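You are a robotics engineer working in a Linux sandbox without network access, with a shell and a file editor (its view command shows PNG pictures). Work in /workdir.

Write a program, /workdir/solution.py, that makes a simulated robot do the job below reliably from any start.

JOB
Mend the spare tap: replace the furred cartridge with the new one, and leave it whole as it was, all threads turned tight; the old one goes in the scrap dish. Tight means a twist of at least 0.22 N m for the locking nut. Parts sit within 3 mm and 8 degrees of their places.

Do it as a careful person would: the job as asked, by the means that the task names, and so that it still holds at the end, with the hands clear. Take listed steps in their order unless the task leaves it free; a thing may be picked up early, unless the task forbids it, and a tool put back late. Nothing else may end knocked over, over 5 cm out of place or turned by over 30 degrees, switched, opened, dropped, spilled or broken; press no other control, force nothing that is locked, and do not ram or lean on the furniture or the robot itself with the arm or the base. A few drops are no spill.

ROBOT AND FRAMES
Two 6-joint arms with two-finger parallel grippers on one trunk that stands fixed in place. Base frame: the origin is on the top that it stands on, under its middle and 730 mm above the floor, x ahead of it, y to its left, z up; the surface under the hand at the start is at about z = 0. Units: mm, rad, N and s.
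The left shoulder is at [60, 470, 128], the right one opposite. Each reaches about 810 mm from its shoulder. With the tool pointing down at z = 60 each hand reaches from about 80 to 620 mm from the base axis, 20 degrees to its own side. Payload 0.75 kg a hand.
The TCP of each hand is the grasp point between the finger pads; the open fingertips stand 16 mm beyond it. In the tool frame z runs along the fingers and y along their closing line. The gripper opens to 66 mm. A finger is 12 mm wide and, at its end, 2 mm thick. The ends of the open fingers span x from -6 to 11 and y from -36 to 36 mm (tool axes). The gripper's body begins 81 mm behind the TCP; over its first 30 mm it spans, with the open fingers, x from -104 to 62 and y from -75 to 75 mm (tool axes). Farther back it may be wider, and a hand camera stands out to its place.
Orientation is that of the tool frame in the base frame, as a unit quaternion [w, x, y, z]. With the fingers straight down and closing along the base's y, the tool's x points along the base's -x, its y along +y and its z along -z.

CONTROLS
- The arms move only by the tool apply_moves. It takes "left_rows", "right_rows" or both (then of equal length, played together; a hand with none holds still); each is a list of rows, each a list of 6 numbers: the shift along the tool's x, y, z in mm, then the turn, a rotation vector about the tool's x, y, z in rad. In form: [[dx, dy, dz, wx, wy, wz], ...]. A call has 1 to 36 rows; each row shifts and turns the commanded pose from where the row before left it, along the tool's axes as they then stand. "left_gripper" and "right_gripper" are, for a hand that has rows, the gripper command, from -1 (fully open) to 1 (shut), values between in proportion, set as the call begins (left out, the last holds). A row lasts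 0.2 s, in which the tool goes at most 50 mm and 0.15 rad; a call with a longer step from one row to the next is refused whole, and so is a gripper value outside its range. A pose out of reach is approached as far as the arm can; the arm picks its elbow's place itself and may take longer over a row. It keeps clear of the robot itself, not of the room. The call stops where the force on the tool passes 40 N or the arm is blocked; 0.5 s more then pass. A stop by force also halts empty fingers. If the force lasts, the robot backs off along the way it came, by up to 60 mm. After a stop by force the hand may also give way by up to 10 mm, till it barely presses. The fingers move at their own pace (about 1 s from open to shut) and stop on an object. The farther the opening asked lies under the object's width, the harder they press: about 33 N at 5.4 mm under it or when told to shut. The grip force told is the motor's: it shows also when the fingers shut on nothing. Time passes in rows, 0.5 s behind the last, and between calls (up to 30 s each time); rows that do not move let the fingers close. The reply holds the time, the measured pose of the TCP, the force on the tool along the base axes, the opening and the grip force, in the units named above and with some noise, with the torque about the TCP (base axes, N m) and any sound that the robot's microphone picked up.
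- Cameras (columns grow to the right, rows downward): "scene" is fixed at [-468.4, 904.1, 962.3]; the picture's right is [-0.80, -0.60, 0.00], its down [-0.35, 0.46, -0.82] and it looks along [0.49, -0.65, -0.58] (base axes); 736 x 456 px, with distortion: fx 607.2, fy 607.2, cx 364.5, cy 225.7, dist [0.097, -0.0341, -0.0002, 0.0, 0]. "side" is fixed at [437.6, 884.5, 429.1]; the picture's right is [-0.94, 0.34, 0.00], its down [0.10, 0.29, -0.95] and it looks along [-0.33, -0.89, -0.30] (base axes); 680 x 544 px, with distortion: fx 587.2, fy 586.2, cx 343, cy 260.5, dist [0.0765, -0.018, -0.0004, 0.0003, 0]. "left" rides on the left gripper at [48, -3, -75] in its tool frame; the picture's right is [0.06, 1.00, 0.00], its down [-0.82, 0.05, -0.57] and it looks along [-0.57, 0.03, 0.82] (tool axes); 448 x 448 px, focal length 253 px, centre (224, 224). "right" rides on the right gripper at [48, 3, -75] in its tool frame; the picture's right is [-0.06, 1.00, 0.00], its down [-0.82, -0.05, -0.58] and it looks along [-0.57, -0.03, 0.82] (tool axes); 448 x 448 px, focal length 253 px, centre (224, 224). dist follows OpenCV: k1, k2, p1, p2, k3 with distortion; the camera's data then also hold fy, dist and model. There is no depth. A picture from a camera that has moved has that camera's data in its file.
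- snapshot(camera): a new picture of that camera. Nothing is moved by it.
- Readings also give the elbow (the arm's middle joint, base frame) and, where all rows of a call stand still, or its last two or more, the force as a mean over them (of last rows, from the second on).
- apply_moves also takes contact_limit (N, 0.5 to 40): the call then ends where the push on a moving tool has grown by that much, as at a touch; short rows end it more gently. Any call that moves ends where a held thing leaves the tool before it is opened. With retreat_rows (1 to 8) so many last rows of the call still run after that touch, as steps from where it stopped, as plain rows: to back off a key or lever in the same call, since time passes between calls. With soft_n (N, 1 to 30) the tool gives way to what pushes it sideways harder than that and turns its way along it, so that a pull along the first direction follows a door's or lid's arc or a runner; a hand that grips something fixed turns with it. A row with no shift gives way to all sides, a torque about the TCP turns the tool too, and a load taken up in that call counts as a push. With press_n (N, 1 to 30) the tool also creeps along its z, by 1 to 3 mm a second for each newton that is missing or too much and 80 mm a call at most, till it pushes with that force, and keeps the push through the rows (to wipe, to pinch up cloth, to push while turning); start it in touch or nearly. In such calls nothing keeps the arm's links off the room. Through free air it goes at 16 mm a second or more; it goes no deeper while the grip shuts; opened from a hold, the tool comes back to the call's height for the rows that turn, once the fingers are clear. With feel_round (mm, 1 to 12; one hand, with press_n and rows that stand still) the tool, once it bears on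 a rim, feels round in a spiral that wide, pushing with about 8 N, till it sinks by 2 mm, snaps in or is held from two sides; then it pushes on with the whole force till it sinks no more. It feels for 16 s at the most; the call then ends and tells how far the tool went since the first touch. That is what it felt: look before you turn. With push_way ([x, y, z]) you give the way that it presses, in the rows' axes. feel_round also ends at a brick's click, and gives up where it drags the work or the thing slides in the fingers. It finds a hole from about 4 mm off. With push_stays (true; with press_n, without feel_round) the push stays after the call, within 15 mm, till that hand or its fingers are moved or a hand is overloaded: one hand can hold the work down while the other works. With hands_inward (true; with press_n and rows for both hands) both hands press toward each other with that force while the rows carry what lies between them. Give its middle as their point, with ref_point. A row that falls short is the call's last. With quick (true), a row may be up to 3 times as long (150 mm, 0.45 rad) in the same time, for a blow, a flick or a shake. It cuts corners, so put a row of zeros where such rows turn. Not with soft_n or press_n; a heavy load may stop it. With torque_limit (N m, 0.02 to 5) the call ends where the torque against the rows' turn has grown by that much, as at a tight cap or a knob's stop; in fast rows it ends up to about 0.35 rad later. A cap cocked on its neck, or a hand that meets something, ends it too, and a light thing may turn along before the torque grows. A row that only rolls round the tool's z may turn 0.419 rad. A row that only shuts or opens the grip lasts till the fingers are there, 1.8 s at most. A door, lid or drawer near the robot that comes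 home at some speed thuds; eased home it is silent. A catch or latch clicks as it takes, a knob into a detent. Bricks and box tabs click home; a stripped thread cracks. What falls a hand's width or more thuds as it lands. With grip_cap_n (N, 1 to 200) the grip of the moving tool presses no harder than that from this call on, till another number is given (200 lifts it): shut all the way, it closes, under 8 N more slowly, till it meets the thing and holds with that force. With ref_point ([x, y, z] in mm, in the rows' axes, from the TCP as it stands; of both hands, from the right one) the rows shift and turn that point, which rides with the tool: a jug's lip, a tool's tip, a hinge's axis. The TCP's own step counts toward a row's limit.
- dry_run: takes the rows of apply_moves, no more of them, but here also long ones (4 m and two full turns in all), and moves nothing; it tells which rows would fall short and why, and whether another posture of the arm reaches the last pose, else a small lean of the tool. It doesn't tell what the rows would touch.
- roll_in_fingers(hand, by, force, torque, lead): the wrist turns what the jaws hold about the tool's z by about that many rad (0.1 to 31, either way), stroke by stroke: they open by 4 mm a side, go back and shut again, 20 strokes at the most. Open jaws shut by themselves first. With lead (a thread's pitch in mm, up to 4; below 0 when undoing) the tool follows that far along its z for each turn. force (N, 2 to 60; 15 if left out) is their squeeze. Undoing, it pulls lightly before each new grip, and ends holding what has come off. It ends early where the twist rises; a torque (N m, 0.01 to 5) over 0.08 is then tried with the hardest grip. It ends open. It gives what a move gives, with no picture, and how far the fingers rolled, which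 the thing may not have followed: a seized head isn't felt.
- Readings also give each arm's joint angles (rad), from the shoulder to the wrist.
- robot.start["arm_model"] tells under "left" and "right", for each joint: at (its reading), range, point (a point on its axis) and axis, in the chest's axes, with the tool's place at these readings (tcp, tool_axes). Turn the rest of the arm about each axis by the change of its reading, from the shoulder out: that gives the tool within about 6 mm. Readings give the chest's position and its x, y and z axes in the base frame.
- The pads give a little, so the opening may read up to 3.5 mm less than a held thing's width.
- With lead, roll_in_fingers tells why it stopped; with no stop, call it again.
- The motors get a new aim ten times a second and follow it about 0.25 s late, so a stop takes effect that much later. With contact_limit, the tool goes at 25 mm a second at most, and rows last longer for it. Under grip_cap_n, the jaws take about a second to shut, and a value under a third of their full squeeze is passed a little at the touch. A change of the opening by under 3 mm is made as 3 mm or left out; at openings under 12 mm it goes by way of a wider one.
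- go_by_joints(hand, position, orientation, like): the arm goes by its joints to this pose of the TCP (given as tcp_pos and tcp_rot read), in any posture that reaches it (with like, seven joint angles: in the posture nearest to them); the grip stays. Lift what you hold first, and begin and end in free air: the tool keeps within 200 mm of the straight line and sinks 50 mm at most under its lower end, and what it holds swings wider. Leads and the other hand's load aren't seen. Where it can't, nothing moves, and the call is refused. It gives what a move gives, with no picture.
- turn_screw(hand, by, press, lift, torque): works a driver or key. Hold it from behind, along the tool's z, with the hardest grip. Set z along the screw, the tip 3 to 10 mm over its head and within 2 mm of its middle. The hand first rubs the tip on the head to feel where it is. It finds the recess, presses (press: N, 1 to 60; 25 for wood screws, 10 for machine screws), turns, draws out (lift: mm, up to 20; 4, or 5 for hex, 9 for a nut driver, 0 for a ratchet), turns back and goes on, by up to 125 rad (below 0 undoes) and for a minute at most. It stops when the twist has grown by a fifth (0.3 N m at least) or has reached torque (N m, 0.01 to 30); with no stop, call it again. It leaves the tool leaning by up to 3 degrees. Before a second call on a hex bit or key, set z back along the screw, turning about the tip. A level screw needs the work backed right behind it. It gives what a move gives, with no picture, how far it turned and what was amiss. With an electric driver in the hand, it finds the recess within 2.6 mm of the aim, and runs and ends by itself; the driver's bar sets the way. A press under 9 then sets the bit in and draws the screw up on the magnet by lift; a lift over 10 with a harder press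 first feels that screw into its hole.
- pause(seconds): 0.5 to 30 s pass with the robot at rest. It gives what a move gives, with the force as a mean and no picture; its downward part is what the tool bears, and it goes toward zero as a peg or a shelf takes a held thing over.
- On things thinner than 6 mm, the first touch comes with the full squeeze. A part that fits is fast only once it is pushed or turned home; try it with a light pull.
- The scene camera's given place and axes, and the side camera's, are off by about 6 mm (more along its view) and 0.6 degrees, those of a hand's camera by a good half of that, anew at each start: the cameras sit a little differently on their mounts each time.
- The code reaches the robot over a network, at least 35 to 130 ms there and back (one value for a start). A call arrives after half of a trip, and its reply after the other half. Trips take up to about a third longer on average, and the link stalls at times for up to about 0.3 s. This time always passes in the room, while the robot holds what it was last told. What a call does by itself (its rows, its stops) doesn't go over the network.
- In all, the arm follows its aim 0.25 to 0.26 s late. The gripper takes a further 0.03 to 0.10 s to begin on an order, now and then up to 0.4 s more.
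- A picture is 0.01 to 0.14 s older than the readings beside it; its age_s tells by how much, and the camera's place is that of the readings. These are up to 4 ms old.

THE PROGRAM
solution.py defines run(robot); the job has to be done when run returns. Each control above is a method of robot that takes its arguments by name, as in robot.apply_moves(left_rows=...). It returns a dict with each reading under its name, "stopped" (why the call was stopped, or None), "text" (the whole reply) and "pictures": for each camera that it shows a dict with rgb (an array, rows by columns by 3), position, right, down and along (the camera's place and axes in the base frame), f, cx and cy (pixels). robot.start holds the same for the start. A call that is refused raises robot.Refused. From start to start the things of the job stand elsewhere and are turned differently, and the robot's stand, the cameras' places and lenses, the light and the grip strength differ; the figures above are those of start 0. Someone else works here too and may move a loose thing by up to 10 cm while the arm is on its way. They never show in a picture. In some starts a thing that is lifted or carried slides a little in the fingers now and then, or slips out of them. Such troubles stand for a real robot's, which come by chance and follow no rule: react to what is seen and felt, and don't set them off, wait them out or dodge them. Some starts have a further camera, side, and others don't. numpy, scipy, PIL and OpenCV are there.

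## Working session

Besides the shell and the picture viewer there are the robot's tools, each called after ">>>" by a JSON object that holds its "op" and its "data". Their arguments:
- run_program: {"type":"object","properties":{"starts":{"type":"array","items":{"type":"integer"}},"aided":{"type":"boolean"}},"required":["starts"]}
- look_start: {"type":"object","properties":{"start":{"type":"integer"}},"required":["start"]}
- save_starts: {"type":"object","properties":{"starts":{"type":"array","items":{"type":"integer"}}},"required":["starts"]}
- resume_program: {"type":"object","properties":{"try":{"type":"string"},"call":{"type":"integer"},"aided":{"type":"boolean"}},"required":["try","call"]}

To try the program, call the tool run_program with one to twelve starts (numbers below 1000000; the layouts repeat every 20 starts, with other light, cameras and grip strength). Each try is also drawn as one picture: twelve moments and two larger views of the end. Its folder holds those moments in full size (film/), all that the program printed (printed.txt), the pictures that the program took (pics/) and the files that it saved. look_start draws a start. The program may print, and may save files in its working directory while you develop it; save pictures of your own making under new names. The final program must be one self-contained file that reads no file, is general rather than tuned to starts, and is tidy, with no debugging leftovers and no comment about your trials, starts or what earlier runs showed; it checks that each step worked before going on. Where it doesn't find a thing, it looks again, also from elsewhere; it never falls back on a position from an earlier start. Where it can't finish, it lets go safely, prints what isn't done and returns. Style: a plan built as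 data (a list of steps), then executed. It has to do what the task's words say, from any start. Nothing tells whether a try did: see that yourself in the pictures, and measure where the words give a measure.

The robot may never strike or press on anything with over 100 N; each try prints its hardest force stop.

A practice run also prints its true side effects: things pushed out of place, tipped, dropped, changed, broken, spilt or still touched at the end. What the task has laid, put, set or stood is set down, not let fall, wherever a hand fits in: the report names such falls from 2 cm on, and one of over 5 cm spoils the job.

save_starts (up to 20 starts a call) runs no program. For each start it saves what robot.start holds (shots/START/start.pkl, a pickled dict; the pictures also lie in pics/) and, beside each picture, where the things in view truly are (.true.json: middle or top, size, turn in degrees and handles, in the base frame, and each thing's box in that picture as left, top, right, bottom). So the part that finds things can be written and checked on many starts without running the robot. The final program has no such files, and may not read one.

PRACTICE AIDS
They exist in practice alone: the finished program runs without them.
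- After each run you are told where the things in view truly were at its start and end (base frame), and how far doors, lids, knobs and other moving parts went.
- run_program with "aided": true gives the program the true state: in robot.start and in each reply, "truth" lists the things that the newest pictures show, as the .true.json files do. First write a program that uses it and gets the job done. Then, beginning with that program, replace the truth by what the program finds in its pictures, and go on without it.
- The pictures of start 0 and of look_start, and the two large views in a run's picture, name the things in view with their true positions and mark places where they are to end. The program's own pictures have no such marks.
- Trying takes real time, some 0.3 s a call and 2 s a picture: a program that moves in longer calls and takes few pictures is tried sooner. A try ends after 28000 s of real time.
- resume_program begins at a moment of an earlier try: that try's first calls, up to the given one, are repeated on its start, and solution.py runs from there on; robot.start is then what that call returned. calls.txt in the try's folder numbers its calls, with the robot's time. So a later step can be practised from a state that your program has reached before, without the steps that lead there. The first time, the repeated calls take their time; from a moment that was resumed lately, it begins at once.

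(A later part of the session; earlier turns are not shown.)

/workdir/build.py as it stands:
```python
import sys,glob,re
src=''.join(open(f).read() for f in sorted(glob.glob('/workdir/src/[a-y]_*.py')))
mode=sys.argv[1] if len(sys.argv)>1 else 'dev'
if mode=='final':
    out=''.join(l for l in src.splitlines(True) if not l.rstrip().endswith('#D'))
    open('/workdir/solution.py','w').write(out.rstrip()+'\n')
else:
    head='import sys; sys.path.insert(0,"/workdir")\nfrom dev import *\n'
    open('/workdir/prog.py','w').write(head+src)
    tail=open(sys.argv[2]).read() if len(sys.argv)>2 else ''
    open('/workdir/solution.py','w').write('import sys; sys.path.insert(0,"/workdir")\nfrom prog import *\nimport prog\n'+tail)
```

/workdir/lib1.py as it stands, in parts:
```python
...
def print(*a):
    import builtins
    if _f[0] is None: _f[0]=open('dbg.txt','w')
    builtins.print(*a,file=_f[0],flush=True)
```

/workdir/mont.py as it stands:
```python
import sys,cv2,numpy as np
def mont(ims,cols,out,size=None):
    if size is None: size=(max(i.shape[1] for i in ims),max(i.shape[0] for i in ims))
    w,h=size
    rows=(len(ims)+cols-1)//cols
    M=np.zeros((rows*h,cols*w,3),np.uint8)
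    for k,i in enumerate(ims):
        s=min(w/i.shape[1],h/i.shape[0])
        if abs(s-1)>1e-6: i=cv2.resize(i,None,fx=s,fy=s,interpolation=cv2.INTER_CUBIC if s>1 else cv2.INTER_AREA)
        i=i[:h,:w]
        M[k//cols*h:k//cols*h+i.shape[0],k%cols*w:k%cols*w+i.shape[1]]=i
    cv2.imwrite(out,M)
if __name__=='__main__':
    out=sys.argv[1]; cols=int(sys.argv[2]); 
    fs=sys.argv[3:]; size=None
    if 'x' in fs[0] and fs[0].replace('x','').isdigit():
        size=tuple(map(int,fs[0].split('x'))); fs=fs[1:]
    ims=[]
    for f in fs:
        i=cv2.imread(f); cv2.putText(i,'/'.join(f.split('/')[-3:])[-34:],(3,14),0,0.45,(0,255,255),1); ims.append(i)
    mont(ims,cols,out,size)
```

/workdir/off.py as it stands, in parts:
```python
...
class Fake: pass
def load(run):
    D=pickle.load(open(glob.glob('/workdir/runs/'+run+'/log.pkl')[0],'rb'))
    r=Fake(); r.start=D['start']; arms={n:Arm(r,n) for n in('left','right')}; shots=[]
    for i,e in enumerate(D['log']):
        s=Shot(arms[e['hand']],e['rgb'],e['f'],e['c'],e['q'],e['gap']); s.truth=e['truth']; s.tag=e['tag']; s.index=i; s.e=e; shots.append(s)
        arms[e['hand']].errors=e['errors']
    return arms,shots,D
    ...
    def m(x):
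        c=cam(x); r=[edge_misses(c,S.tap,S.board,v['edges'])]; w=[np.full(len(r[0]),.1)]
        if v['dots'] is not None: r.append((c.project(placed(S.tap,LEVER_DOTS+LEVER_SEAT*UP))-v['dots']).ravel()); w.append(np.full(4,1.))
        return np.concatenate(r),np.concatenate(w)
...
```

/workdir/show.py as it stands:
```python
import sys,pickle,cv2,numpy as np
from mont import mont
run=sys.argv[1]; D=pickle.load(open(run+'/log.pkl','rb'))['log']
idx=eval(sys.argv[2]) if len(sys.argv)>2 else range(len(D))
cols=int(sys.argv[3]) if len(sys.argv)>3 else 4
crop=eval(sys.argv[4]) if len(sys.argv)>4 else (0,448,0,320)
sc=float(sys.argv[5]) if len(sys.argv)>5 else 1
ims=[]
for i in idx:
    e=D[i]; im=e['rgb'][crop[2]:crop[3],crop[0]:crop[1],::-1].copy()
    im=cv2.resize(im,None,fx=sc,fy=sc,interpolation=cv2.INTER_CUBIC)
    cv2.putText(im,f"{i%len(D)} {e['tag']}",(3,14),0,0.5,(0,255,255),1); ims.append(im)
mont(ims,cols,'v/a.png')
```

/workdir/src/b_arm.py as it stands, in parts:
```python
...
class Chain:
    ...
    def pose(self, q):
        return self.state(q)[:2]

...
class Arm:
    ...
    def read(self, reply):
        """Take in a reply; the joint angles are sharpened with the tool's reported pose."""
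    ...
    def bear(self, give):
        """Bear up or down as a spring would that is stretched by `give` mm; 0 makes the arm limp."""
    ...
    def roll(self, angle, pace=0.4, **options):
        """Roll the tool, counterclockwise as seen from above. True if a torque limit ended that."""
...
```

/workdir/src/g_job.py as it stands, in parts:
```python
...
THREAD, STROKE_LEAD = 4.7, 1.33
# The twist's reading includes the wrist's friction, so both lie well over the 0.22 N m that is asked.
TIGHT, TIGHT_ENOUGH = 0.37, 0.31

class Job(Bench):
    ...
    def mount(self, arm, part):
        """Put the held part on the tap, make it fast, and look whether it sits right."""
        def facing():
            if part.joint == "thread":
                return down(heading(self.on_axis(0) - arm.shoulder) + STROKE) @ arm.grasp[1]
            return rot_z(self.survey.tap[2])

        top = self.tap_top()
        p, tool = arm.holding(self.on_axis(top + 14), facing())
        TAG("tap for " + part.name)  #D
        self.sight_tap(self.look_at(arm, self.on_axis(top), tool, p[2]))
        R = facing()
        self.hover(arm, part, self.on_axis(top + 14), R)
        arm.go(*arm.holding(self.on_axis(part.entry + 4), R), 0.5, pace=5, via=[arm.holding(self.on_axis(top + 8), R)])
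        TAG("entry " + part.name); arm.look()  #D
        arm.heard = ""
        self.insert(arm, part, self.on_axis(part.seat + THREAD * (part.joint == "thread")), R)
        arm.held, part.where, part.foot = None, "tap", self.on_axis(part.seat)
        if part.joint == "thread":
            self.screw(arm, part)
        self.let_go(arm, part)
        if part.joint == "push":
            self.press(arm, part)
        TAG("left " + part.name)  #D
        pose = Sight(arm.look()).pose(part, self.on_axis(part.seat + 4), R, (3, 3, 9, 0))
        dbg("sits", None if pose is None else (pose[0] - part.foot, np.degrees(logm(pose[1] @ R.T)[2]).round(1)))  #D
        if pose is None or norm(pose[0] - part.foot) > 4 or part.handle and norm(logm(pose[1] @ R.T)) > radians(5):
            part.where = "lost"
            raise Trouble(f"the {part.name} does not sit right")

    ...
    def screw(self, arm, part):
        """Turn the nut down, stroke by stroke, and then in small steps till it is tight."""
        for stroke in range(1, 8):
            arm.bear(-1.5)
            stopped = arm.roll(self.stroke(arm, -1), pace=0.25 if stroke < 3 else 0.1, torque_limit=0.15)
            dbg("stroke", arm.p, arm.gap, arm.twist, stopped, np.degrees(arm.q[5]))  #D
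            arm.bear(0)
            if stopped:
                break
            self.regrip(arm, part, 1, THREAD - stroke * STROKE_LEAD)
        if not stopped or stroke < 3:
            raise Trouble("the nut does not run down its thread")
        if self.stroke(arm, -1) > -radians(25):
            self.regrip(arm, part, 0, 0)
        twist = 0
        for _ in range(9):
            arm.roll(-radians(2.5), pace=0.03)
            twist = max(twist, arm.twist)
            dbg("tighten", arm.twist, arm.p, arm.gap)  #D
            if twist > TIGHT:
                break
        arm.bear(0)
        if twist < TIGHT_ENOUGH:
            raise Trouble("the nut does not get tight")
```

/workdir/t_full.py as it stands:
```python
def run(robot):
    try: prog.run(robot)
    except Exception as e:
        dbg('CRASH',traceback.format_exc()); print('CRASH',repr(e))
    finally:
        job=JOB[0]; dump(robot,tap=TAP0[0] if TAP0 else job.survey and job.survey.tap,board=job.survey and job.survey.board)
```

```bash
cd /workdir && python3 - <<'E'
def sub(f,a,b,n=1):
    s=open(f).read(); assert a in s,(f,a); open(f,'w').write(s.replace(a,b,n))
f='src/g_job.py'
sub(f,"if pose is None or norm(pose[0] - part.foot) > 4 or part.handle","if pose is None or pose[0][2] > part.seat + 3.5 or part.handle")
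sub(f,'''        twist = 0
        for _ in range(9):
            arm.roll(-radians(2.5), pace=0.03)
            twist = max(twist, arm.twist)
            dbg("tighten", arm.twist, arm.p, arm.gap)  #D
            if twist > TIGHT:
                break
        arm.bear(0)
        if twist < TIGHT_ENOUGH:
''','''        twists = [0]
        for _ in range(9):
            arm.roll(-radians(2.5), pace=0.03)
            twists = sorted(twists + [arm.twist])
            dbg("tighten", arm.twist, arm.p, arm.gap)  #D
            if twists[-2] > TIGHT:
                break
        arm.bear(0)
        if twists[-2] < TIGHT_ENOUGH:
''')
sub(f,"TIGHT, TIGHT_ENOUGH = 0.37, 0.31","TIGHT, TIGHT_ENOUGH = 0.36, 0.31")
sub(f,"# The twist's reading includes the wrist's friction, so both lie well over the 0.22 N m that is asked.","# Two readings have to pass these twists. They include the wrist's friction, so both lie well over 0.22 N m.")
E
python3 build.py dev t_full.py; timeout 500 python3 r2.py | cut -c1-170
```

```text
0 [145.  45.] l-90/0[110, 120](1.0) l-90/0[35, 180](0.9) l-0/0[110, 0](0.8) r-0/0(0.6) r30/15(1.0) l-0/0(1.0) l-90/0(0.9) l-90/0(1.0)
1 [245.  45.] l-90/0[110, 120](1.0) l-0/0[-40, 180](1.0) l-0/0[35, 220](1.0) r30/15(0.4) r30/15(1.0) l-0/0(1.0) l-0/0(1.0) l-90/0(1.0)
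2 [145.  45.] l-90/0[110, 120](1.0) l-90/0[35, 180](0.9) l-0/0[110, 0](0.8) r-0/0(0.6) r40/0(0.6) l-0/0(1.0) l-90/0(0.9) l-90/0(1.0)
3 [245.  45.] l-90/0[110, 120](1.0) l-0/0[-40, 180](1.0) l-0/0[35, 220](1.0) r30/15(0.4) r30/15(1.0) l-0/0(1.0) l-0/0(1.0) l-90/0(1.0)
4 [145.  45.] l-90/0[110, 120](1.0) l-90/0[35, 180](0.9) l-0/0[110, 0](0.8) r-0/0(0.6) r30/15(1.0) l-0/0(1.0) l-90/0(0.9) l-90/0(1.0)
5 [195.  45.] l-90/0[110, 120](1.0) l-0/0[35, 210](1.0) l60/0[95, 270](0.8) r30/15(0.4) r30/15(1.0) l60/0(1.0) l-0/0(1.0) l-90/0(1.0)
6 [145.  45.] l-90/0[110, 120](1.0) l-90/0[35, 180](0.9) l-0/0[110, 0](0.8) r-0/0(0.6) r30/15(1.0) l-0/0(1.0) l-90/0(0.9) l-90/0(1.0)
7 [195.  45.] l-90/0[110, 120](1.0) l-0/0[35, 210](1.0) l60/0[95, 270](0.8) r30/15(0.4) l-30/15(1.0) l60/0(1.0) l-0/0(1.0) l-90/0(1.0)
8 [145.  45.] l-90/0[110, 120](1.0) l-90/0[35, 180](0.9) l-0/0[110, 0](0.8) r-0/0(0.6) r-0/15(1.0) l-0/0(1.0) l-90/0(0.9) l-90/0(1.0)
9 [195.  45.] l-90/0[110, 120](1.0) l-0/0[35, 210](1.0) l60/0[95, 270](0.8) r30/15(0.4) r30/15(1.0) l60/0(1.0) l-0/0(1.0) l-90/0(1.0)
10 [195. -55.] r-90/0[110, -180](0.9) r90/0[95, -250](0.7) r-0/0[35, -130](0.8) r-0/15(0.4) r-40/15(0.9) r-0/0(1.0) r90/0(1.0) r-90/0(1.0)
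11 [145.  45.] l-90/0[110, 120](1.0) l-90/0[35, 180](0.9) l-0/0[110, 30](0.7) r-0/0(0.6) l-30/0(0.8) l-0/0(0.7) l-90/0(0.9) l-90/0(1.0)
12 [195.  45.] l-90/0[110, 120](1.0) l-0/0[35, 210](1.0) l60/0[95, 270](0.8) r30/15(0.4) l30/15(1.0) l60/0(1.0) l-0/0(1.0) l-90/0(1.0)
13 [145.  45.] l-90/0[110, 120](1.0) l-90/0[35, 180](0.9) l-0/0[110, 0](0.8) r-0/0(0.6) r30/15(1.0) l-0/0(1.0) l-90/0(0.9) l-90/0(1.0)
14 [145.  45.] l-90/0[110, 120](1.0) l-90/0[35, 180](0.9) l-0/0[110, 0](0.8) r-0/0(0.6) r30/15(1.0) l-0/0(1.0) l-90/0(0.9) l-90/0(1.0)
15 [245.  45.] l-90/0[110, 120](1.0) l-0/0[-40, 180](1.0) l-0/0[35, 220](1.0) r30/15(0.4) r30/15(1.0) l-0/0(1.0) l-0/0(1.0) l-90/0(1.0)
16 [145.  45.] l-90/0[110, 120](1.0) l-90/0[35, 180](0.9) l-0/0[110, 0](0.8) r-0/0(0.6) r30/15(1.0) l-0/0(1.0) l-90/0(0.9) l-90/0(1.0)
17 [145.  45.] l-90/0[110, 120](1.0) l-90/0[35, 180](0.9) l-0/0[110, 0](0.8) r-0/0(0.6) r30/15(1.0) l-0/0(1.0) l-90/0(0.9) l-90/0(1.0)
18 [145.  45.] l-90/0[110, 120](1.0) l-90/0[35, 180](0.9) l-0/0[110, 0](0.8) r-0/0(0.6) r30/15(1.0) l-0/0(1.0) l-90/0(0.9) l-90/0(1.0)
19 [195. -55.] r-90/0[110, -180](0.9) r-0/0[110, 0](0.7) r30/0[110, -250](0.8) r30/15(0.4) r30/15(1.0) r30/0(1.0) r-0/0(1.0) r-90/0(1.0)
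```

>>> {"op": "run_program", "data": {"starts": [40,41,42,43,44,45,46,47,48,49,50,51], "aided": true}}

```text
start 40: the program ran to its end; ended at 612 s after 308 calls; force stops 0; side effects: none; picture: runs/022_start40/film.png
truly, at the start (base frame, mm): new cartridge middle [201.0, -84.0, 46.0], turned -9.0 degrees; dome cover middle [145.0, 45.0, 140.0], turned -90.0 degrees; tap lever middle [145.0, 79.0, 173.0], turned -90.0 degrees; scrap dish top [110.0, -175.0, 19.0], turned -8.0 degrees; tap body middle [145.0, 71.0, 73.0], turned -90.0 degrees; tap board middle [195.0, 55.0, 8.0], turned -90.0 degrees; spare tap leaflet middle [462.0, 232.0, 133.0], turned -92.0 degrees; scrap dish middle [110.0, -175.0, 26.0], turned -8.0 degrees
truly, at the end (base frame, mm): dome cover middle [145.0, 45.0, 140.0], turned -89.0 degrees; tap lever middle [144.0, 79.0, 173.0], turned -89.0 degrees; furred cartridge middle [111.0, -174.0, 50.0], turned -90.0 degrees; scrap dish top [110.0, -175.0, 19.0], turned -8.0 degrees; spare tap leaflet middle [462.0, 232.0, 133.0], turned -92.0 degrees; scrap dish middle [110.0, -175.0, 26.0], turned -8.0 degrees
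The tap is mended.

start 41: the program ran to its end; ended at 514 s after 251 calls; force stops 0; side effects: none; picture: runs/022_start41/film.png
truly, at the start (base frame, mm): new cartridge middle [318.0, -114.0, 46.0], turned 57.0 degrees; dome cover middle [245.0, 45.0, 140.0], turned -90.0 degrees; tap lever middle [245.0, 79.0, 173.0], turned -90.0 degrees; scrap dish top [189.0, -161.0, 19.0], turned -99.0 degrees; tap body middle [245.0, 71.0, 73.0], turned -90.0 degrees; scrap dish middle [189.0, -161.0, 26.0], turned -99.0 degrees; tap board middle [295.0, 55.0, 8.0], turned -90.0 degrees; spare tap leaflet middle [551.0, 275.0, 133.0], turned -85.0 degrees
truly, at the end (base frame, mm): new cartridge middle [244.0, 44.0, 142.0], turned -89.0 degrees; locking nut middle [245.0, 327.0, 29.0], turned 160.0 degrees; dome cover middle [206.0, 223.0, 36.0], turned -90.0 degrees; tap lever middle [355.0, 198.0, 27.0], turned -90.0 degrees; furred cartridge middle [191.0, -168.0, 50.0], turned -87.0 degrees; scrap dish top [189.0, -161.0, 19.0], turned -99.0 degrees; spare tap leaflet middle [551.0, 275.0, 133.0], turned -85.0 degrees; scrap dish middle [189.0, -161.0, 26.0], turned -99.0 degrees; tap body middle [244.0, 70.0, 73.0], turned -88.0 degrees; tap board middle [295.0, 55.0, 8.0], turned -90.0 degrees
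Trying to unscrew the locking nut: stopped in row 6 (left hand): the held thing left the tool; the commanded pose is now the measured one.
Trying to unscrew the locking nut: stopped in row 8 (left hand): the held thing left the tool; the commanded pose is now the measured one.
Trying to screw the locking nut on tight: the nut is not where it was.
Trying to screw the locking nut on tight: the nut is out of reach.
Trying to screw the locking nut on tight: the nut is out of reach.
Trying to screw the locking nut on tight: the nut is out of reach.
Trying to screw the locking nut on tight: the nut is out of reach.
Not done: screw the locking nut on tight; press the dome on; press the lever on.

start 42: the program ran to its end; ended at 609 s after 308 calls; force stops 0; side effects: none; picture: runs/022_start42/film.png
truly, at the start (base frame, mm): new cartridge middle [121.0, -97.0, 46.0], turned 93.0 degrees; dome cover middle [145.0, 45.0, 140.0], turned -90.0 degrees; tap lever middle [145.0, 79.0, 173.0], turned -90.0 degrees; scrap dish top [145.0, -175.0, 19.0], turned -90.0 degrees; tap body middle [145.0, 71.0, 73.0], turned -90.0 degrees; scrap dish middle [145.0, -175.0, 26.0], turned -90.0 degrees; tap board middle [195.0, 55.0, 8.0], turned -90.0 degrees; spare tap leaflet middle [439.0, 322.0, 133.0], turned -89.0 degrees
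truly, at the end (base frame, mm): new cartridge middle [144.0, 45.0, 142.0], turned -93.0 degrees; dome cover middle [145.0, 45.0, 140.0], turned -90.0 degrees; tap lever middle [145.0, 79.0, 173.0], turned -90.0 degrees; furred cartridge middle [145.0, -178.0, 50.0], turned -90.0 degrees; scrap dish top [145.0, -175.0, 19.0], turned -90.0 degrees; spare tap leaflet middle [439.0, 322.0, 133.0], turned -89.0 degrees; scrap dish middle [145.0, -175.0, 26.0], turned -90.0 degrees
The tap is mended.

start 43: the program ran to its end; ended at 609 s after 308 calls; force stops 0; side effects: none; picture: runs/022_start43/film.png
truly, at the start (base frame, mm): new cartridge middle [311.0, -83.0, 46.0], turned 63.0 degrees; dome cover middle [245.0, 45.0, 140.0], turned -90.0 degrees; tap lever middle [245.0, 79.0, 173.0], turned -90.0 degrees; scrap dish top [202.0, -163.0, 19.0], turned 88.0 degrees; tap body middle [245.0, 71.0, 73.0], turned -90.0 degrees; scrap dish middle [202.0, -163.0, 26.0], turned 88.0 degrees; tap board middle [295.0, 55.0, 8.0], turned -90.0 degrees; spare tap leaflet middle [533.0, 327.0, 133.0], turned -90.0 degrees
truly, at the end (base frame, mm): new cartridge middle [244.0, 45.0, 142.0], turned -92.0 degrees; dome cover middle [245.0, 45.0, 140.0], turned -91.0 degrees; tap lever middle [244.0, 79.0, 173.0], turned -89.0 degrees; furred cartridge middle [206.0, -165.0, 50.0], turned -94.0 degrees; scrap dish top [202.0, -163.0, 19.0], turned 88.0 degrees; spare tap leaflet middle [533.0, 327.0, 133.0], turned -90.0 degrees; scrap dish middle [202.0, -163.0, 26.0], turned 88.0 degrees; tap body middle [245.0, 71.0, 73.0], turned -90.0 degrees
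The tap is mended.

start 44: the program ran to its end; ended at 861 s after 422 calls; force stops 0; side effects: none; picture: runs/022_start44/film.png
truly, at the start (base frame, mm): new cartridge middle [124.0, -80.0, 46.0], turned -90.0 degrees; dome cover middle [145.0, 45.0, 140.0], turned -90.0 degrees; tap lever middle [145.0, 79.0, 173.0], turned -90.0 degrees; scrap dish top [145.0, -175.0, 19.0], turned -90.0 degrees; tap body middle [145.0, 71.0, 73.0], turned -90.0 degrees; spare tap leaflet middle [467.0, 207.0, 133.0], turned -92.0 degrees; tap board middle [195.0, 55.0, 8.0], turned -90.0 degrees; scrap dish middle [145.0, -175.0, 26.0], turned -90.0 degrees
truly, at the end (base frame, mm): new cartridge middle [144.0, 45.0, 142.0], turned -93.0 degrees; dome cover middle [145.0, 45.0, 140.0], turned -89.0 degrees; tap lever middle [145.0, 79.0, 173.0], turned -90.0 degrees; furred cartridge middle [145.0, -176.0, 50.0], turned -97.0 degrees; scrap dish top [145.0, -175.0, 19.0], turned -90.0 degrees; spare tap leaflet middle [467.0, 207.0, 133.0], turned -92.0 degrees; scrap dish middle [145.0, -175.0, 26.0], turned -90.0 degrees; tap body middle [145.0, 71.0, 73.0], turned -90.0 degrees
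Trying to fit the new cartridge: the new cartridge does not go home.
Trying to screw the locking nut on tight: stopped in row 5 (left hand): the held thing left the tool; the commanded pose is now the measured one.
Trying to screw the locking nut on tight: stopped in row 7 (left hand): the held thing left the tool; the commanded pose is now the measured one.
The tap is mended.

start 45: the program ran to its end; ended at 596 s after 303 calls; force stops 0; side effects: none; picture: runs/022_start45/film.png
truly, at the start (base frame, mm): new cartridge middle [236.0, -99.0, 46.0], turned 166.0 degrees; dome cover middle [195.0, 45.0, 140.0], turned -90.0 degrees; tap lever middle [195.0, 79.0, 173.0], turned -90.0 degrees; scrap dish top [195.0, -175.0, 19.0], turned -90.0 degrees; tap body middle [195.0, 71.0, 73.0], turned -90.0 degrees; scrap dish middle [195.0, -175.0, 26.0], turned -90.0 degrees; tap board middle [245.0, 55.0, 8.0], turned -90.0 degrees; spare tap leaflet middle [519.0, 245.0, 133.0], turned -91.0 degrees
truly, at the end (base frame, mm): new cartridge middle [194.0, 45.0, 142.0], turned -90.0 degrees; dome cover middle [195.0, 45.0, 140.0], turned -90.0 degrees; tap lever middle [196.0, 79.0, 173.0], turned -91.0 degrees; furred cartridge middle [195.0, -179.0, 50.0], turned -90.0 degrees; scrap dish top [195.0, -175.0, 19.0], turned -90.0 degrees; spare tap leaflet middle [519.0, 245.0, 133.0], turned -91.0 degrees; scrap dish middle [195.0, -175.0, 26.0], turned -90.0 degrees; tap body middle [195.0, 71.0, 73.0], turned -90.0 degrees; tap board middle [245.0, 55.0, 8.0], turned -90.0 degrees
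The tap is mended.

start 46: the program ran to its end; ended at 884 s after 425 calls; force stops 0; side effects: none; picture: runs/022_start46/film.png
truly, at the start (base frame, mm): new cartridge middle [206.0, -95.0, 46.0], turned 179.0 degrees; dome cover middle [145.0, 45.0, 140.0], turned -90.0 degrees; tap lever middle [145.0, 79.0, 173.0], turned -90.0 degrees; scrap dish top [145.0, -175.0, 19.0], turned -90.0 degrees; tap body middle [145.0, 71.0, 73.0], turned -90.0 degrees; tap board middle [195.0, 55.0, 8.0], turned -90.0 degrees; scrap dish middle [145.0, -175.0, 26.0], turned -90.0 degrees; spare tap leaflet middle [451.0, 267.0, 133.0], turned -90.0 degrees
truly, at the end (base frame, mm): new cartridge middle [144.0, 44.0, 142.0], turned -92.0 degrees; dome cover middle [145.0, 45.0, 140.0], turned -90.0 degrees; tap lever middle [145.0, 78.0, 173.0], turned -90.0 degrees; furred cartridge middle [146.0, -174.0, 50.0], turned -90.0 degrees; scrap dish top [145.0, -175.0, 19.0], turned -90.0 degrees; spare tap leaflet middle [451.0, 267.0, 133.0], turned -90.0 degrees; scrap dish middle [145.0, -175.0, 26.0], turned -90.0 degrees
Trying to fit the new cartridge: the new cartridge does not go home.
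Trying to screw the locking nut on tight: stopped in row 5 (left hand): the held thing left the tool; the commanded pose is now the measured one.
The tap is mended.

start 47: the program ran to its end; ended at 637 s after 326 calls; force stops 0; side effects: none; picture: runs/022_start47/film.png
truly, at the start (base frame, mm): new cartridge middle [140.0, -74.0, 46.0], turned 160.0 degrees; dome cover middle [195.0, 45.0, 140.0], turned -90.0 degrees; tap lever middle [195.0, 79.0, 173.0], turned -90.0 degrees; scrap dish top [195.0, -175.0, 19.0], turned -90.0 degrees; tap body middle [195.0, 71.0, 73.0], turned -90.0 degrees; scrap dish middle [195.0, -175.0, 26.0], turned -90.0 degrees; tap board middle [245.0, 55.0, 8.0], turned -90.0 degrees; spare tap leaflet middle [524.0, 318.0, 133.0], turned -88.0 degrees
truly, at the end (base frame, mm): new cartridge middle [193.0, 45.0, 142.0], turned -89.0 degrees; dome cover middle [195.0, 45.0, 140.0], turned -90.0 degrees; tap lever middle [195.0, 79.0, 173.0], turned -90.0 degrees; furred cartridge middle [194.0, -177.0, 50.0], turned -89.0 degrees; scrap dish top [195.0, -175.0, 19.0], turned -90.0 degrees; spare tap leaflet middle [524.0, 318.0, 133.0], turned -88.0 degrees; scrap dish middle [195.0, -175.0, 26.0], turned -90.0 degrees; tap body middle [195.0, 71.0, 73.0], turned -90.0 degrees
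Trying to fit the new cartridge: a pose is out of reach.
The tap is mended.

start 48: the program ran to its end; ended at 436 s after 171 calls; force stops 0; side effects: none; picture: runs/022_start48/film.png
truly, at the start (base frame, mm): new cartridge middle [178.0, -86.0, 46.0], turned 124.0 degrees; dome cover middle [145.0, 45.0, 140.0], turned -90.0 degrees; tap lever middle [145.0, 79.0, 173.0], turned -90.0 degrees; scrap dish top [145.0, -175.0, 19.0], turned -90.0 degrees; tap body middle [145.0, 71.0, 73.0], turned -90.0 degrees; spare tap leaflet middle [478.0, 219.0, 133.0], turned -90.0 degrees; tap board middle [195.0, 55.0, 8.0], turned -90.0 degrees; scrap dish middle [145.0, -175.0, 26.0], turned -90.0 degrees
truly, at the end (base frame, mm): new cartridge middle [178.0, -86.0, 46.0], turned 124.0 degrees; dome cover middle [145.0, 45.0, 140.0], turned -90.0 degrees; tap lever middle [191.0, 59.0, 41.0], turned 124.0 degrees; furred cartridge middle [144.0, 45.0, 142.0], turned -90.0 degrees; scrap dish top [145.0, -175.0, 19.0], turned -90.0 degrees; spare tap leaflet middle [478.0, 219.0, 133.0], turned -90.0 degrees; scrap dish middle [145.0, -175.0, 26.0], turned -90.0 degrees
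Trying to take the lever off: stopped in row 6 (left hand): the held thing left the tool; the commanded pose is now the measured one.
Trying to take the lever off: the lever is not to be seen.
Trying to take the lever off: the lever is not to be seen.
Trying to take the lever off: the lever is not to be seen.
Trying to take the lever off: the lever is not to be seen.
Not done: take the lever off; take the dome off; unscrew the locking nut; put the old cartridge in the scrap dish; fit the new cartridge; screw the locking nut on tight; press the dome on; press the lever on.

start 49: the program ran to its end; ended at 598 s after 302 calls; force stops 0; side effects: none; picture: runs/022_start49/film.png
truly, at the start (base frame, mm): new cartridge middle [149.0, -172.0, 46.0], turned 40.0 degrees; dome cover middle [195.0, 45.0, 140.0], turned -90.0 degrees; tap lever middle [195.0, 79.0, 173.0], turned -90.0 degrees; scrap dish top [257.0, -115.0, 19.0], turned 177.0 degrees; tap body middle [195.0, 71.0, 73.0], turned -90.0 degrees; scrap dish middle [257.0, -115.0, 26.0], turned 177.0 degrees; tap board middle [245.0, 55.0, 8.0], turned -90.0 degrees; spare tap leaflet middle [509.0, 230.0, 133.0], turned -87.0 degrees
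truly, at the end (base frame, mm): new cartridge middle [194.0, 45.0, 142.0], turned -91.0 degrees; dome cover middle [195.0, 45.0, 140.0], turned -90.0 degrees; tap lever middle [195.0, 79.0, 173.0], turned -90.0 degrees; furred cartridge middle [257.0, -116.0, 50.0], turned -93.0 degrees; scrap dish top [257.0, -115.0, 19.0], turned 177.0 degrees; spare tap leaflet middle [509.0, 230.0, 133.0], turned -87.0 degrees; scrap dish middle [257.0, -115.0, 26.0], turned 177.0 degrees; tap body middle [195.0, 71.0, 73.0], turned -90.0 degrees; tap board middle [245.0, 55.0, 8.0], turned -90.0 degrees
The tap is mended.

start 50: the program ran to its end; ended at 679 s after 321 calls; force stops 0; side effects: none; picture: runs/022_start50/film.png
truly, at the start (base frame, mm): new cartridge middle [290.0, -79.0, 46.0], turned 173.0 degrees; dome cover middle [195.0, -55.0, 140.0], turned -90.0 degrees; tap lever middle [195.0, -21.0, 173.0], turned -90.0 degrees; scrap dish top [160.0, -279.0, 19.0], turned -64.0 degrees; scrap dish middle [160.0, -279.0, 26.0], turned -64.0 degrees; tap body middle [195.0, -29.0, 73.0], turned -90.0 degrees; tap board middle [245.0, -45.0, 8.0], turned -90.0 degrees
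truly, at the end (base frame, mm): new cartridge middle [194.0, -55.0, 142.0], turned -89.0 degrees; dome cover middle [195.0, -55.0, 140.0], turned -90.0 degrees; tap lever middle [196.0, -22.0, 173.0], turned -91.0 degrees; furred cartridge middle [165.0, -281.0, 50.0], turned 90.0 degrees; scrap dish top [160.0, -279.0, 19.0], turned -64.0 degrees; scrap dish middle [160.0, -279.0, 26.0], turned -64.0 degrees; spare tap leaflet middle [512.0, 141.0, 133.0], turned -86.0 degrees; tap body middle [195.0, -29.0, 73.0], turned -90.0 degrees
Trying to press the lever on: the tap is not where it was.
The tap is mended.

start 51: the program ran to its end; ended at 564 s after 294 calls; force stops 0; side effects: none; picture: runs/022_start51/film.png
truly, at the start (base frame, mm): new cartridge middle [237.0, -22.0, 46.0], turned -95.0 degrees; dome cover middle [145.0, 45.0, 140.0], turned -90.0 degrees; tap lever middle [145.0, 79.0, 173.0], turned -90.0 degrees; scrap dish top [138.0, -146.0, 19.0], turned -84.0 degrees; tap body middle [145.0, 71.0, 73.0], turned -90.0 degrees; spare tap leaflet middle [437.0, 267.0, 133.0], turned -89.0 degrees; tap board middle [195.0, 55.0, 8.0], turned -90.0 degrees; scrap dish middle [138.0, -146.0, 26.0], turned -84.0 degrees
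truly, at the end (base frame, mm): new cartridge middle [144.0, 46.0, 142.0], turned -91.0 degrees; dome cover middle [145.0, 45.0, 140.0], turned -89.0 degrees; tap lever middle [145.0, 79.0, 173.0], turned -89.0 degrees; furred cartridge middle [139.0, -150.0, 50.0], turned -90.0 degrees; scrap dish top [138.0, -146.0, 19.0], turned -84.0 degrees; spare tap leaflet middle [437.0, 267.0, 133.0], turned -89.0 degrees; scrap dish middle [138.0, -146.0, 26.0], turned -84.0 degrees
The tap is mended.
```

```bash
cd /workdir; for s in 41 44 46 48; do echo "## $s"; grep -B7 -A3 'left the tool.* [0-9.]*$' runs/022_start$s/dbg.txt | grep -v '^TROUBLE' | cut -c1-150; done
```

```text
## 41
stroke [247.7  43.4 148.3] 44.3 -0.07
shut 44.5 p [247.8  43.  148.1] F [ 2.3 -3.6  0.7]
stroke [247.8  42.9 149.2] 44.5 -0.02
shut 44.5 p [247.9  42.9 148.9] F [ 1.4  0.6 -0.8]
stroke [248.1  43.  149.4] 44.5 0.01
pull 7.930191683050452 [-0.9  2.5 -3.1]
l t 225.6 n 1 to [247.7  42.9 169.3] e [ 0.2 -0.5  1.4] [-0.2 -0.1 -0. ] F [ 1.8 -3.1 -1.3] gap 44.5
STOP stopped in row 6 (left hand): the held thing left the tool; the commanded pose is now the measured one 227.5
bear 0 at [247.5  43.  202.9] F [  6.4 -13.1   5.1] gap 0.0
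shut 0.0 p [247.4  43.2 202.9] F [  5.2 -10.6   4.6]
l t 232.2 n 1 to [247.4  43.1 203. ] e [ 0.2 -0.3  0.8] [-0.1 -0.   0. ] F [  5.  -10.7   6.3] gap 19.1
--
ROUTE nut tap -> board left [-0.  0.] [285.2 261.9  15. ] -0.4624044679906268
l t 252.0 n 4 to [247.7  42.9 184.9] e [0.4 0.4 1.9] [-0.  -0.1 -0.2] F [ 1.6 -2.7 -0.7] gap 66.1
follow 123 122 [-0.2 -0.   0.2]
POSE 27 above nut | nut 0.45 [247.2  42.9 127.9] err [-0.9  0.   0.9] yaw 166.2 tilt 0.0/0
tap [247.5  42.9  -0.3] [ -0.3   0.  127.9]
l t 257.3 n 3 to [247.2  42.9 151.4] e [-0.2 -0.4  0.5] [ 0.1 -0.2  0.1] F [ 1.6 -5.1  1.3] gap 66.1
shut 44.3 p [247.2  43.5 150.9] F [ 1.8 -3.   0.3]
STOP stopped in row 8 (left hand): the held thing left the tool; the commanded pose is now the measured one 266.0
bear 0 at [256.3  58.9 161.4] F [-1.  11.6 -5.3] gap 0.0
l t 272.0 n 1 to [273.   69.6 203. ] e [ 1.2  3.6 -1.1] [ 1.  -0.  -0.2] F [ 3.2 -4.4  1.5] gap 19.1
===== unscrew the locking nut 129
## 44
ease 0.900822167572156
ROUTE nut board -> tap left [-0.  0.] [147.3  47.  123. ] 0.1813355197134807
r t 495.6 n 1 to [ 310. -390.  300.] e [-0.3  2.4  0.3] [-1.4  0.2  0.1] F [-4.  -0.3 -7.7] gap 49.4
l t 505.8 n 3 to [257.2  -4.1  72. ] e [-0.4  1.2 -0.5] [ 0.2 -0.   0. ] F [ 2.6 -6.8  0.7] gap 63.9
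POSE 46 above nut | nut 0.71 [257.   -3.7  15. ] err [-0.1  0.3  0. ] yaw -56.0 tilt 0.0/0
l t 509.8 n 2 to [257.   -3.7  38.5] e [ 0.  -0.5 -0.7] [0.1 0.  0. ] F [-3.7  7.5 -2.3] gap 63.9
shut 44.5 p [257.4  -3.5  40.7] F [-3.3  8.8  0.8]
STOP stopped in row 5 (left hand): the held thing left the tool; the commanded pose is now the measured one 513.4
bear 0 at [257.1  -2.8 146.7] F [-1.8  3.8 -4.7] gap 0.0
shut 0.0 p [256.9  -2.9 146.7] F [ 0.2 -0.9 -2.1]
l t 519.9 n 1 to [256.7  -2.8 203. ] e [ 1.2 -0.3 -2.8] [ 0.2 -0.3  0.2] F [ 0.5 -1.1 -1. ] gap 19.1
--
ease 0.9625701205282301
ROUTE nut board -> tap left [-0.  0.] [147.3  47.  123. ] 0.1813355197134807
r t 539.8 n 1 to [ 310. -390.  300.] e [ 1.   2.9 -0.3] [-1.2  0.4  0. ] F [-2.4 -1.8 -2.9] gap 66.0
l t 550.1 n 3 to [256.9  -2.1  72. ] e [-0.8  0.3  2. ] [ 0. -0.  0.] F [  4.6 -11.8   1.6] gap 63.8
POSE 49 above nut | nut 0.71 [256.5  -2.4  15. ] err [0.4 0.7 0. ] yaw -55.0 tilt 0.0/0
l t 555.6 n 3 to [256.5  -2.4  38.5] e [-0.6 -0.4 -0.1] [-0.1 -0.   0. ] F [-3.7  8.4 -2.7] gap 63.8
shut 44.5 p [257.2  -2.2  39. ] F [-3.2  8.3  0.2]
STOP stopped in row 7 (left hand): the held thing left the tool; the commanded pose is now the measured one 559.1
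bear 0 at [258.3  -3.4 171.4] F [ 0.  -1.2 -0.7] gap 0.0
shut 0.0 p [258.3  -3.4 171.5] F [ 0.6 -1.7 -1.4]
l t 564.6 n 1 to [258.4  -3.6 203. ] e [-0.1 -0.8 -1.9] [ 0.3  0.1 -0.1] F [-6.6 14.  -9.4] gap 19.1
## 46
ease 1.0
ROUTE nut board -> tap left [-0.  0.] [132.3  41.1 123. ] -1.3055707735443913
r t 568.7 n 1 to [ 310. -390.  300.] e [1.3 1.5 5.4] [-1.  -0.4  0. ] F [-4.4  0.  -7.7] gap 48.5
l t 578.8 n 3 to [243.   37.6  72. ] e [ 0.2 -0.8 -0.8] [0.  0.2 0.1] F [ 2.6 -6.8 -0.2] gap 64.0
POSE 48 above nut | nut 0.61 [242.9  37.7  15. ] err [1.1 0.1 0. ] yaw -113.9 tilt 0.0/0
l t 581.4 n 1 to [242.9  37.7  38.5] e [-0.4  0.1 -1.3] [0.3 0.1 0. ] F [ 4.  -8.7  0.9] gap 64.0
shut 44.0 p [243.4  37.8  39.6] F [ 3.8 -7.5  1.1]
STOP stopped in row 5 (left hand): the held thing left the tool; the commanded pose is now the measured one 584.9
bear 0 at [241.4  40.2 143.8] F [-3.3  8.2 -4.5] gap 0.0
shut 0.0 p [241.5  40.  144.1] F [-3.4  6.7 -4.9]
l t 591.2 n 1 to [240.8  39.8 203. ] e [-0.1  0.8 -0.5] [ 0.  -0.   0.1] F [-0.2  0.5 -1.8] gap 19.0
## 48
tap [125.5  40.   -1.3] [  1.   -0.5 160.4]
l t 110.8 n 5 to [126.4  39.5 180.5] e [-0.6  0.1  0.3] [0.1 0.1 0. ] F [  1.7 -10.9   3.1] gap 61.0
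shut 40.0 p [126.   40.1 180.2] F [-0.3  3.4 -0.6]
   heard pop 114.5
l t 114.5 n 1 to [126.4  39.5 192.2] e [-0.4 -0.2  0.6] [-0.1 -0.   0.1] F [ 0.3 -0.1 -2.4] gap 40.0
l t 116.2 n 1 to [126.9  39.7 206.5] e [-0.2 -0.1  1.4] [-0.   0.1  0.1] F [-0.9  4.2 -5.4] gap 40.0
   heard thud 118.4
STOP stopped in row 6 (left hand): the held thing left the tool; the commanded pose is now the measured one 118.4
bear 0 at [217.8 136.5 208.3] F [ 1.4 -3.4  0.7] gap 0.0
shut 0.0 p [217.8 136.4 208.3] F [ 1.5 -3.4  1.3]
===== take the lever off 56
```

View /workdir/runs/022_start48/film.png

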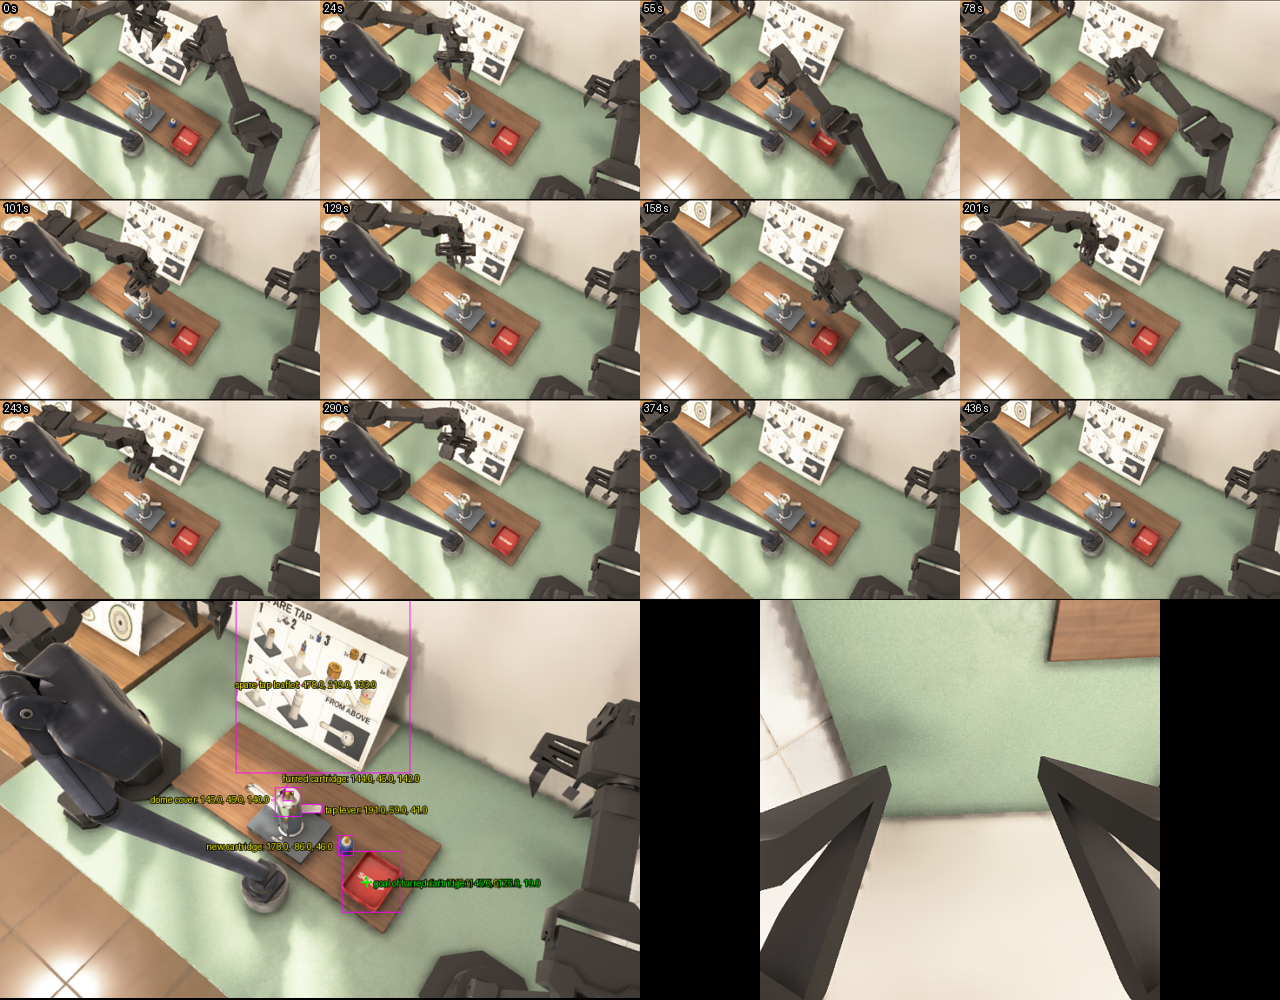

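```bash
cd /workdir && python3 - <<'E'
import pickle
D=pickle.load(open('runs/022_start48/log.pkl','rb'))['log']
print(D[22]['truth'].get('tap lever'))
D=pickle.load(open('runs/022_start41/log.pkl','rb'))['log']
for i in range(24,len(D)):
    t=D[i]['truth'].get('locking nut')
    print(i,D[i]['tag'],D[i]['time'],t and (t['centre'],t['tilt'],t['foot_top_z']))
E
grep -E 'find|POSE|TROUB' runs/022_start48/dbg.txt | cut -c1-130 | sed -n 4,22p; python3 show.py runs/022_start48 '[18,19,20,21,22,23,27,28]' 4 '(0,448,0,448)' 0.9
```

```text
{'name': 'tap lever', 'centre': [191.0, 59.0, 41.0], 'size': [109.0, 42.0, 24.0], 'yaw': 124.0, 'tilt': 180, 'foot_top_z': [29.0, 53.0]}
24 above nut 173.5 ([245.0, 45.0, 137.0], 0, [123.0, 150.0])
25 wide 237.7 ([245.0, 45.0, 141.0], 0, [127.0, 155.0])
26 inspect nut 242.2 ([245.0, 45.0, 141.0], 0, [127.0, 155.0])
27 above nut 252.0 ([245.0, 45.0, 141.0], 0, [127.0, 155.0])
28 above nut 282.4 ([245.0, 45.0, 141.0], 0, [127.0, 155.0])
29 held nut 347.8 ([280.0, 263.0, 59.0], 3, [44.0, 74.0])
30 left nut 359.6 ([279.0, 263.0, 29.0], 0, [15.0, 43.0])
31 above old cartridge 373.9 ([279.0, 263.0, 29.0], 0, [15.0, 43.0])
32 wide 388.4 ([279.0, 263.0, 29.0], 0, [15.0, 43.0])
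33 held old cartridge 394.8 ([279.0, 263.0, 29.0], 0, [15.0, 43.0])
34 left old cartridge 406.9 ([279.0, 263.0, 29.0], 0, [15.0, 43.0])
35 above new cartridge 417.2 ([279.0, 263.0, 29.0], 0, [15.0, 43.0])
36 tap for new cartridge 435.7 ([279.0, 263.0, 29.0], 0, [15.0, 43.0])
37 held new cartridge 439.3 ([279.0, 263.0, 29.0], 0, [15.0, 43.0])
38 entry new cartridge 447.2 ([279.0, 263.0, 29.0], 0, [15.0, 43.0])
39 left new cartridge 459.5 ([279.0, 263.0, 29.0], 0, [15.0, 43.0])
40 above nut 471.8 ([245.0, 327.0, 29.0], 0, [15.0, 43.0])
41 wide 480.6 ([245.0, 327.0, 29.0], 0, [15.0, 43.0])
42 inspect nut 488.8 ([245.0, 327.0, 29.0], 0, [15.0, 43.0])
find 14 new cartridge 0.43 [154.9 -93.5  15. ]
POSE 16 inspect new cartridge | new cartridge 0.54 [153.8 -92.2  15. ] err [-0.9 -0.1  0. ] yaw -69.2 tilt 0.0/0
POSE 17 above lever | lever 1.00 [126.4  39.5 160.4] err [ 0.9 -1.1 -0.6] yaw 0.4 tilt 0.0/0
TROUBLE stopped in row 6 (left hand): the held thing left the tool; the commanded pose is now the measured one [('bring', 1047), (
find 18 lever 0.25 [154.2  79.6  28. ]
find 19 lever 0.24 [153.9  86.4  28. ]
find 20 lever 0.16 [ 47.2 326.7   0. ]
find 21 lever 0.23 [130.6  19.9  28. ]
find 22 lever 0.24 [153.9  82.7  28. ]
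find 23 lever 0.25 [155.6 -94.6  15. ]
find 24 lever 0.19 [155.2  80.9  28. ]
find 25 lever 0.35 [132.4  57.8  28. ]
find 26 lever 0.27 [153.2  81.5  28. ]
find 27 lever 0.12 [206.  383.4   0. ]
find 28 lever 0.15 [121.1 412.3   0. ]
find 29 lever 0.12 [203.4 378.1   0. ]
TROUBLE the lever is not to be seen [('bring', 1032), ('find_part', 1026)] 82
find 30 lever 0.19 [ 86.9 113.   28. ]
find 31 lever 0.23 [155.  86.  28.]
```

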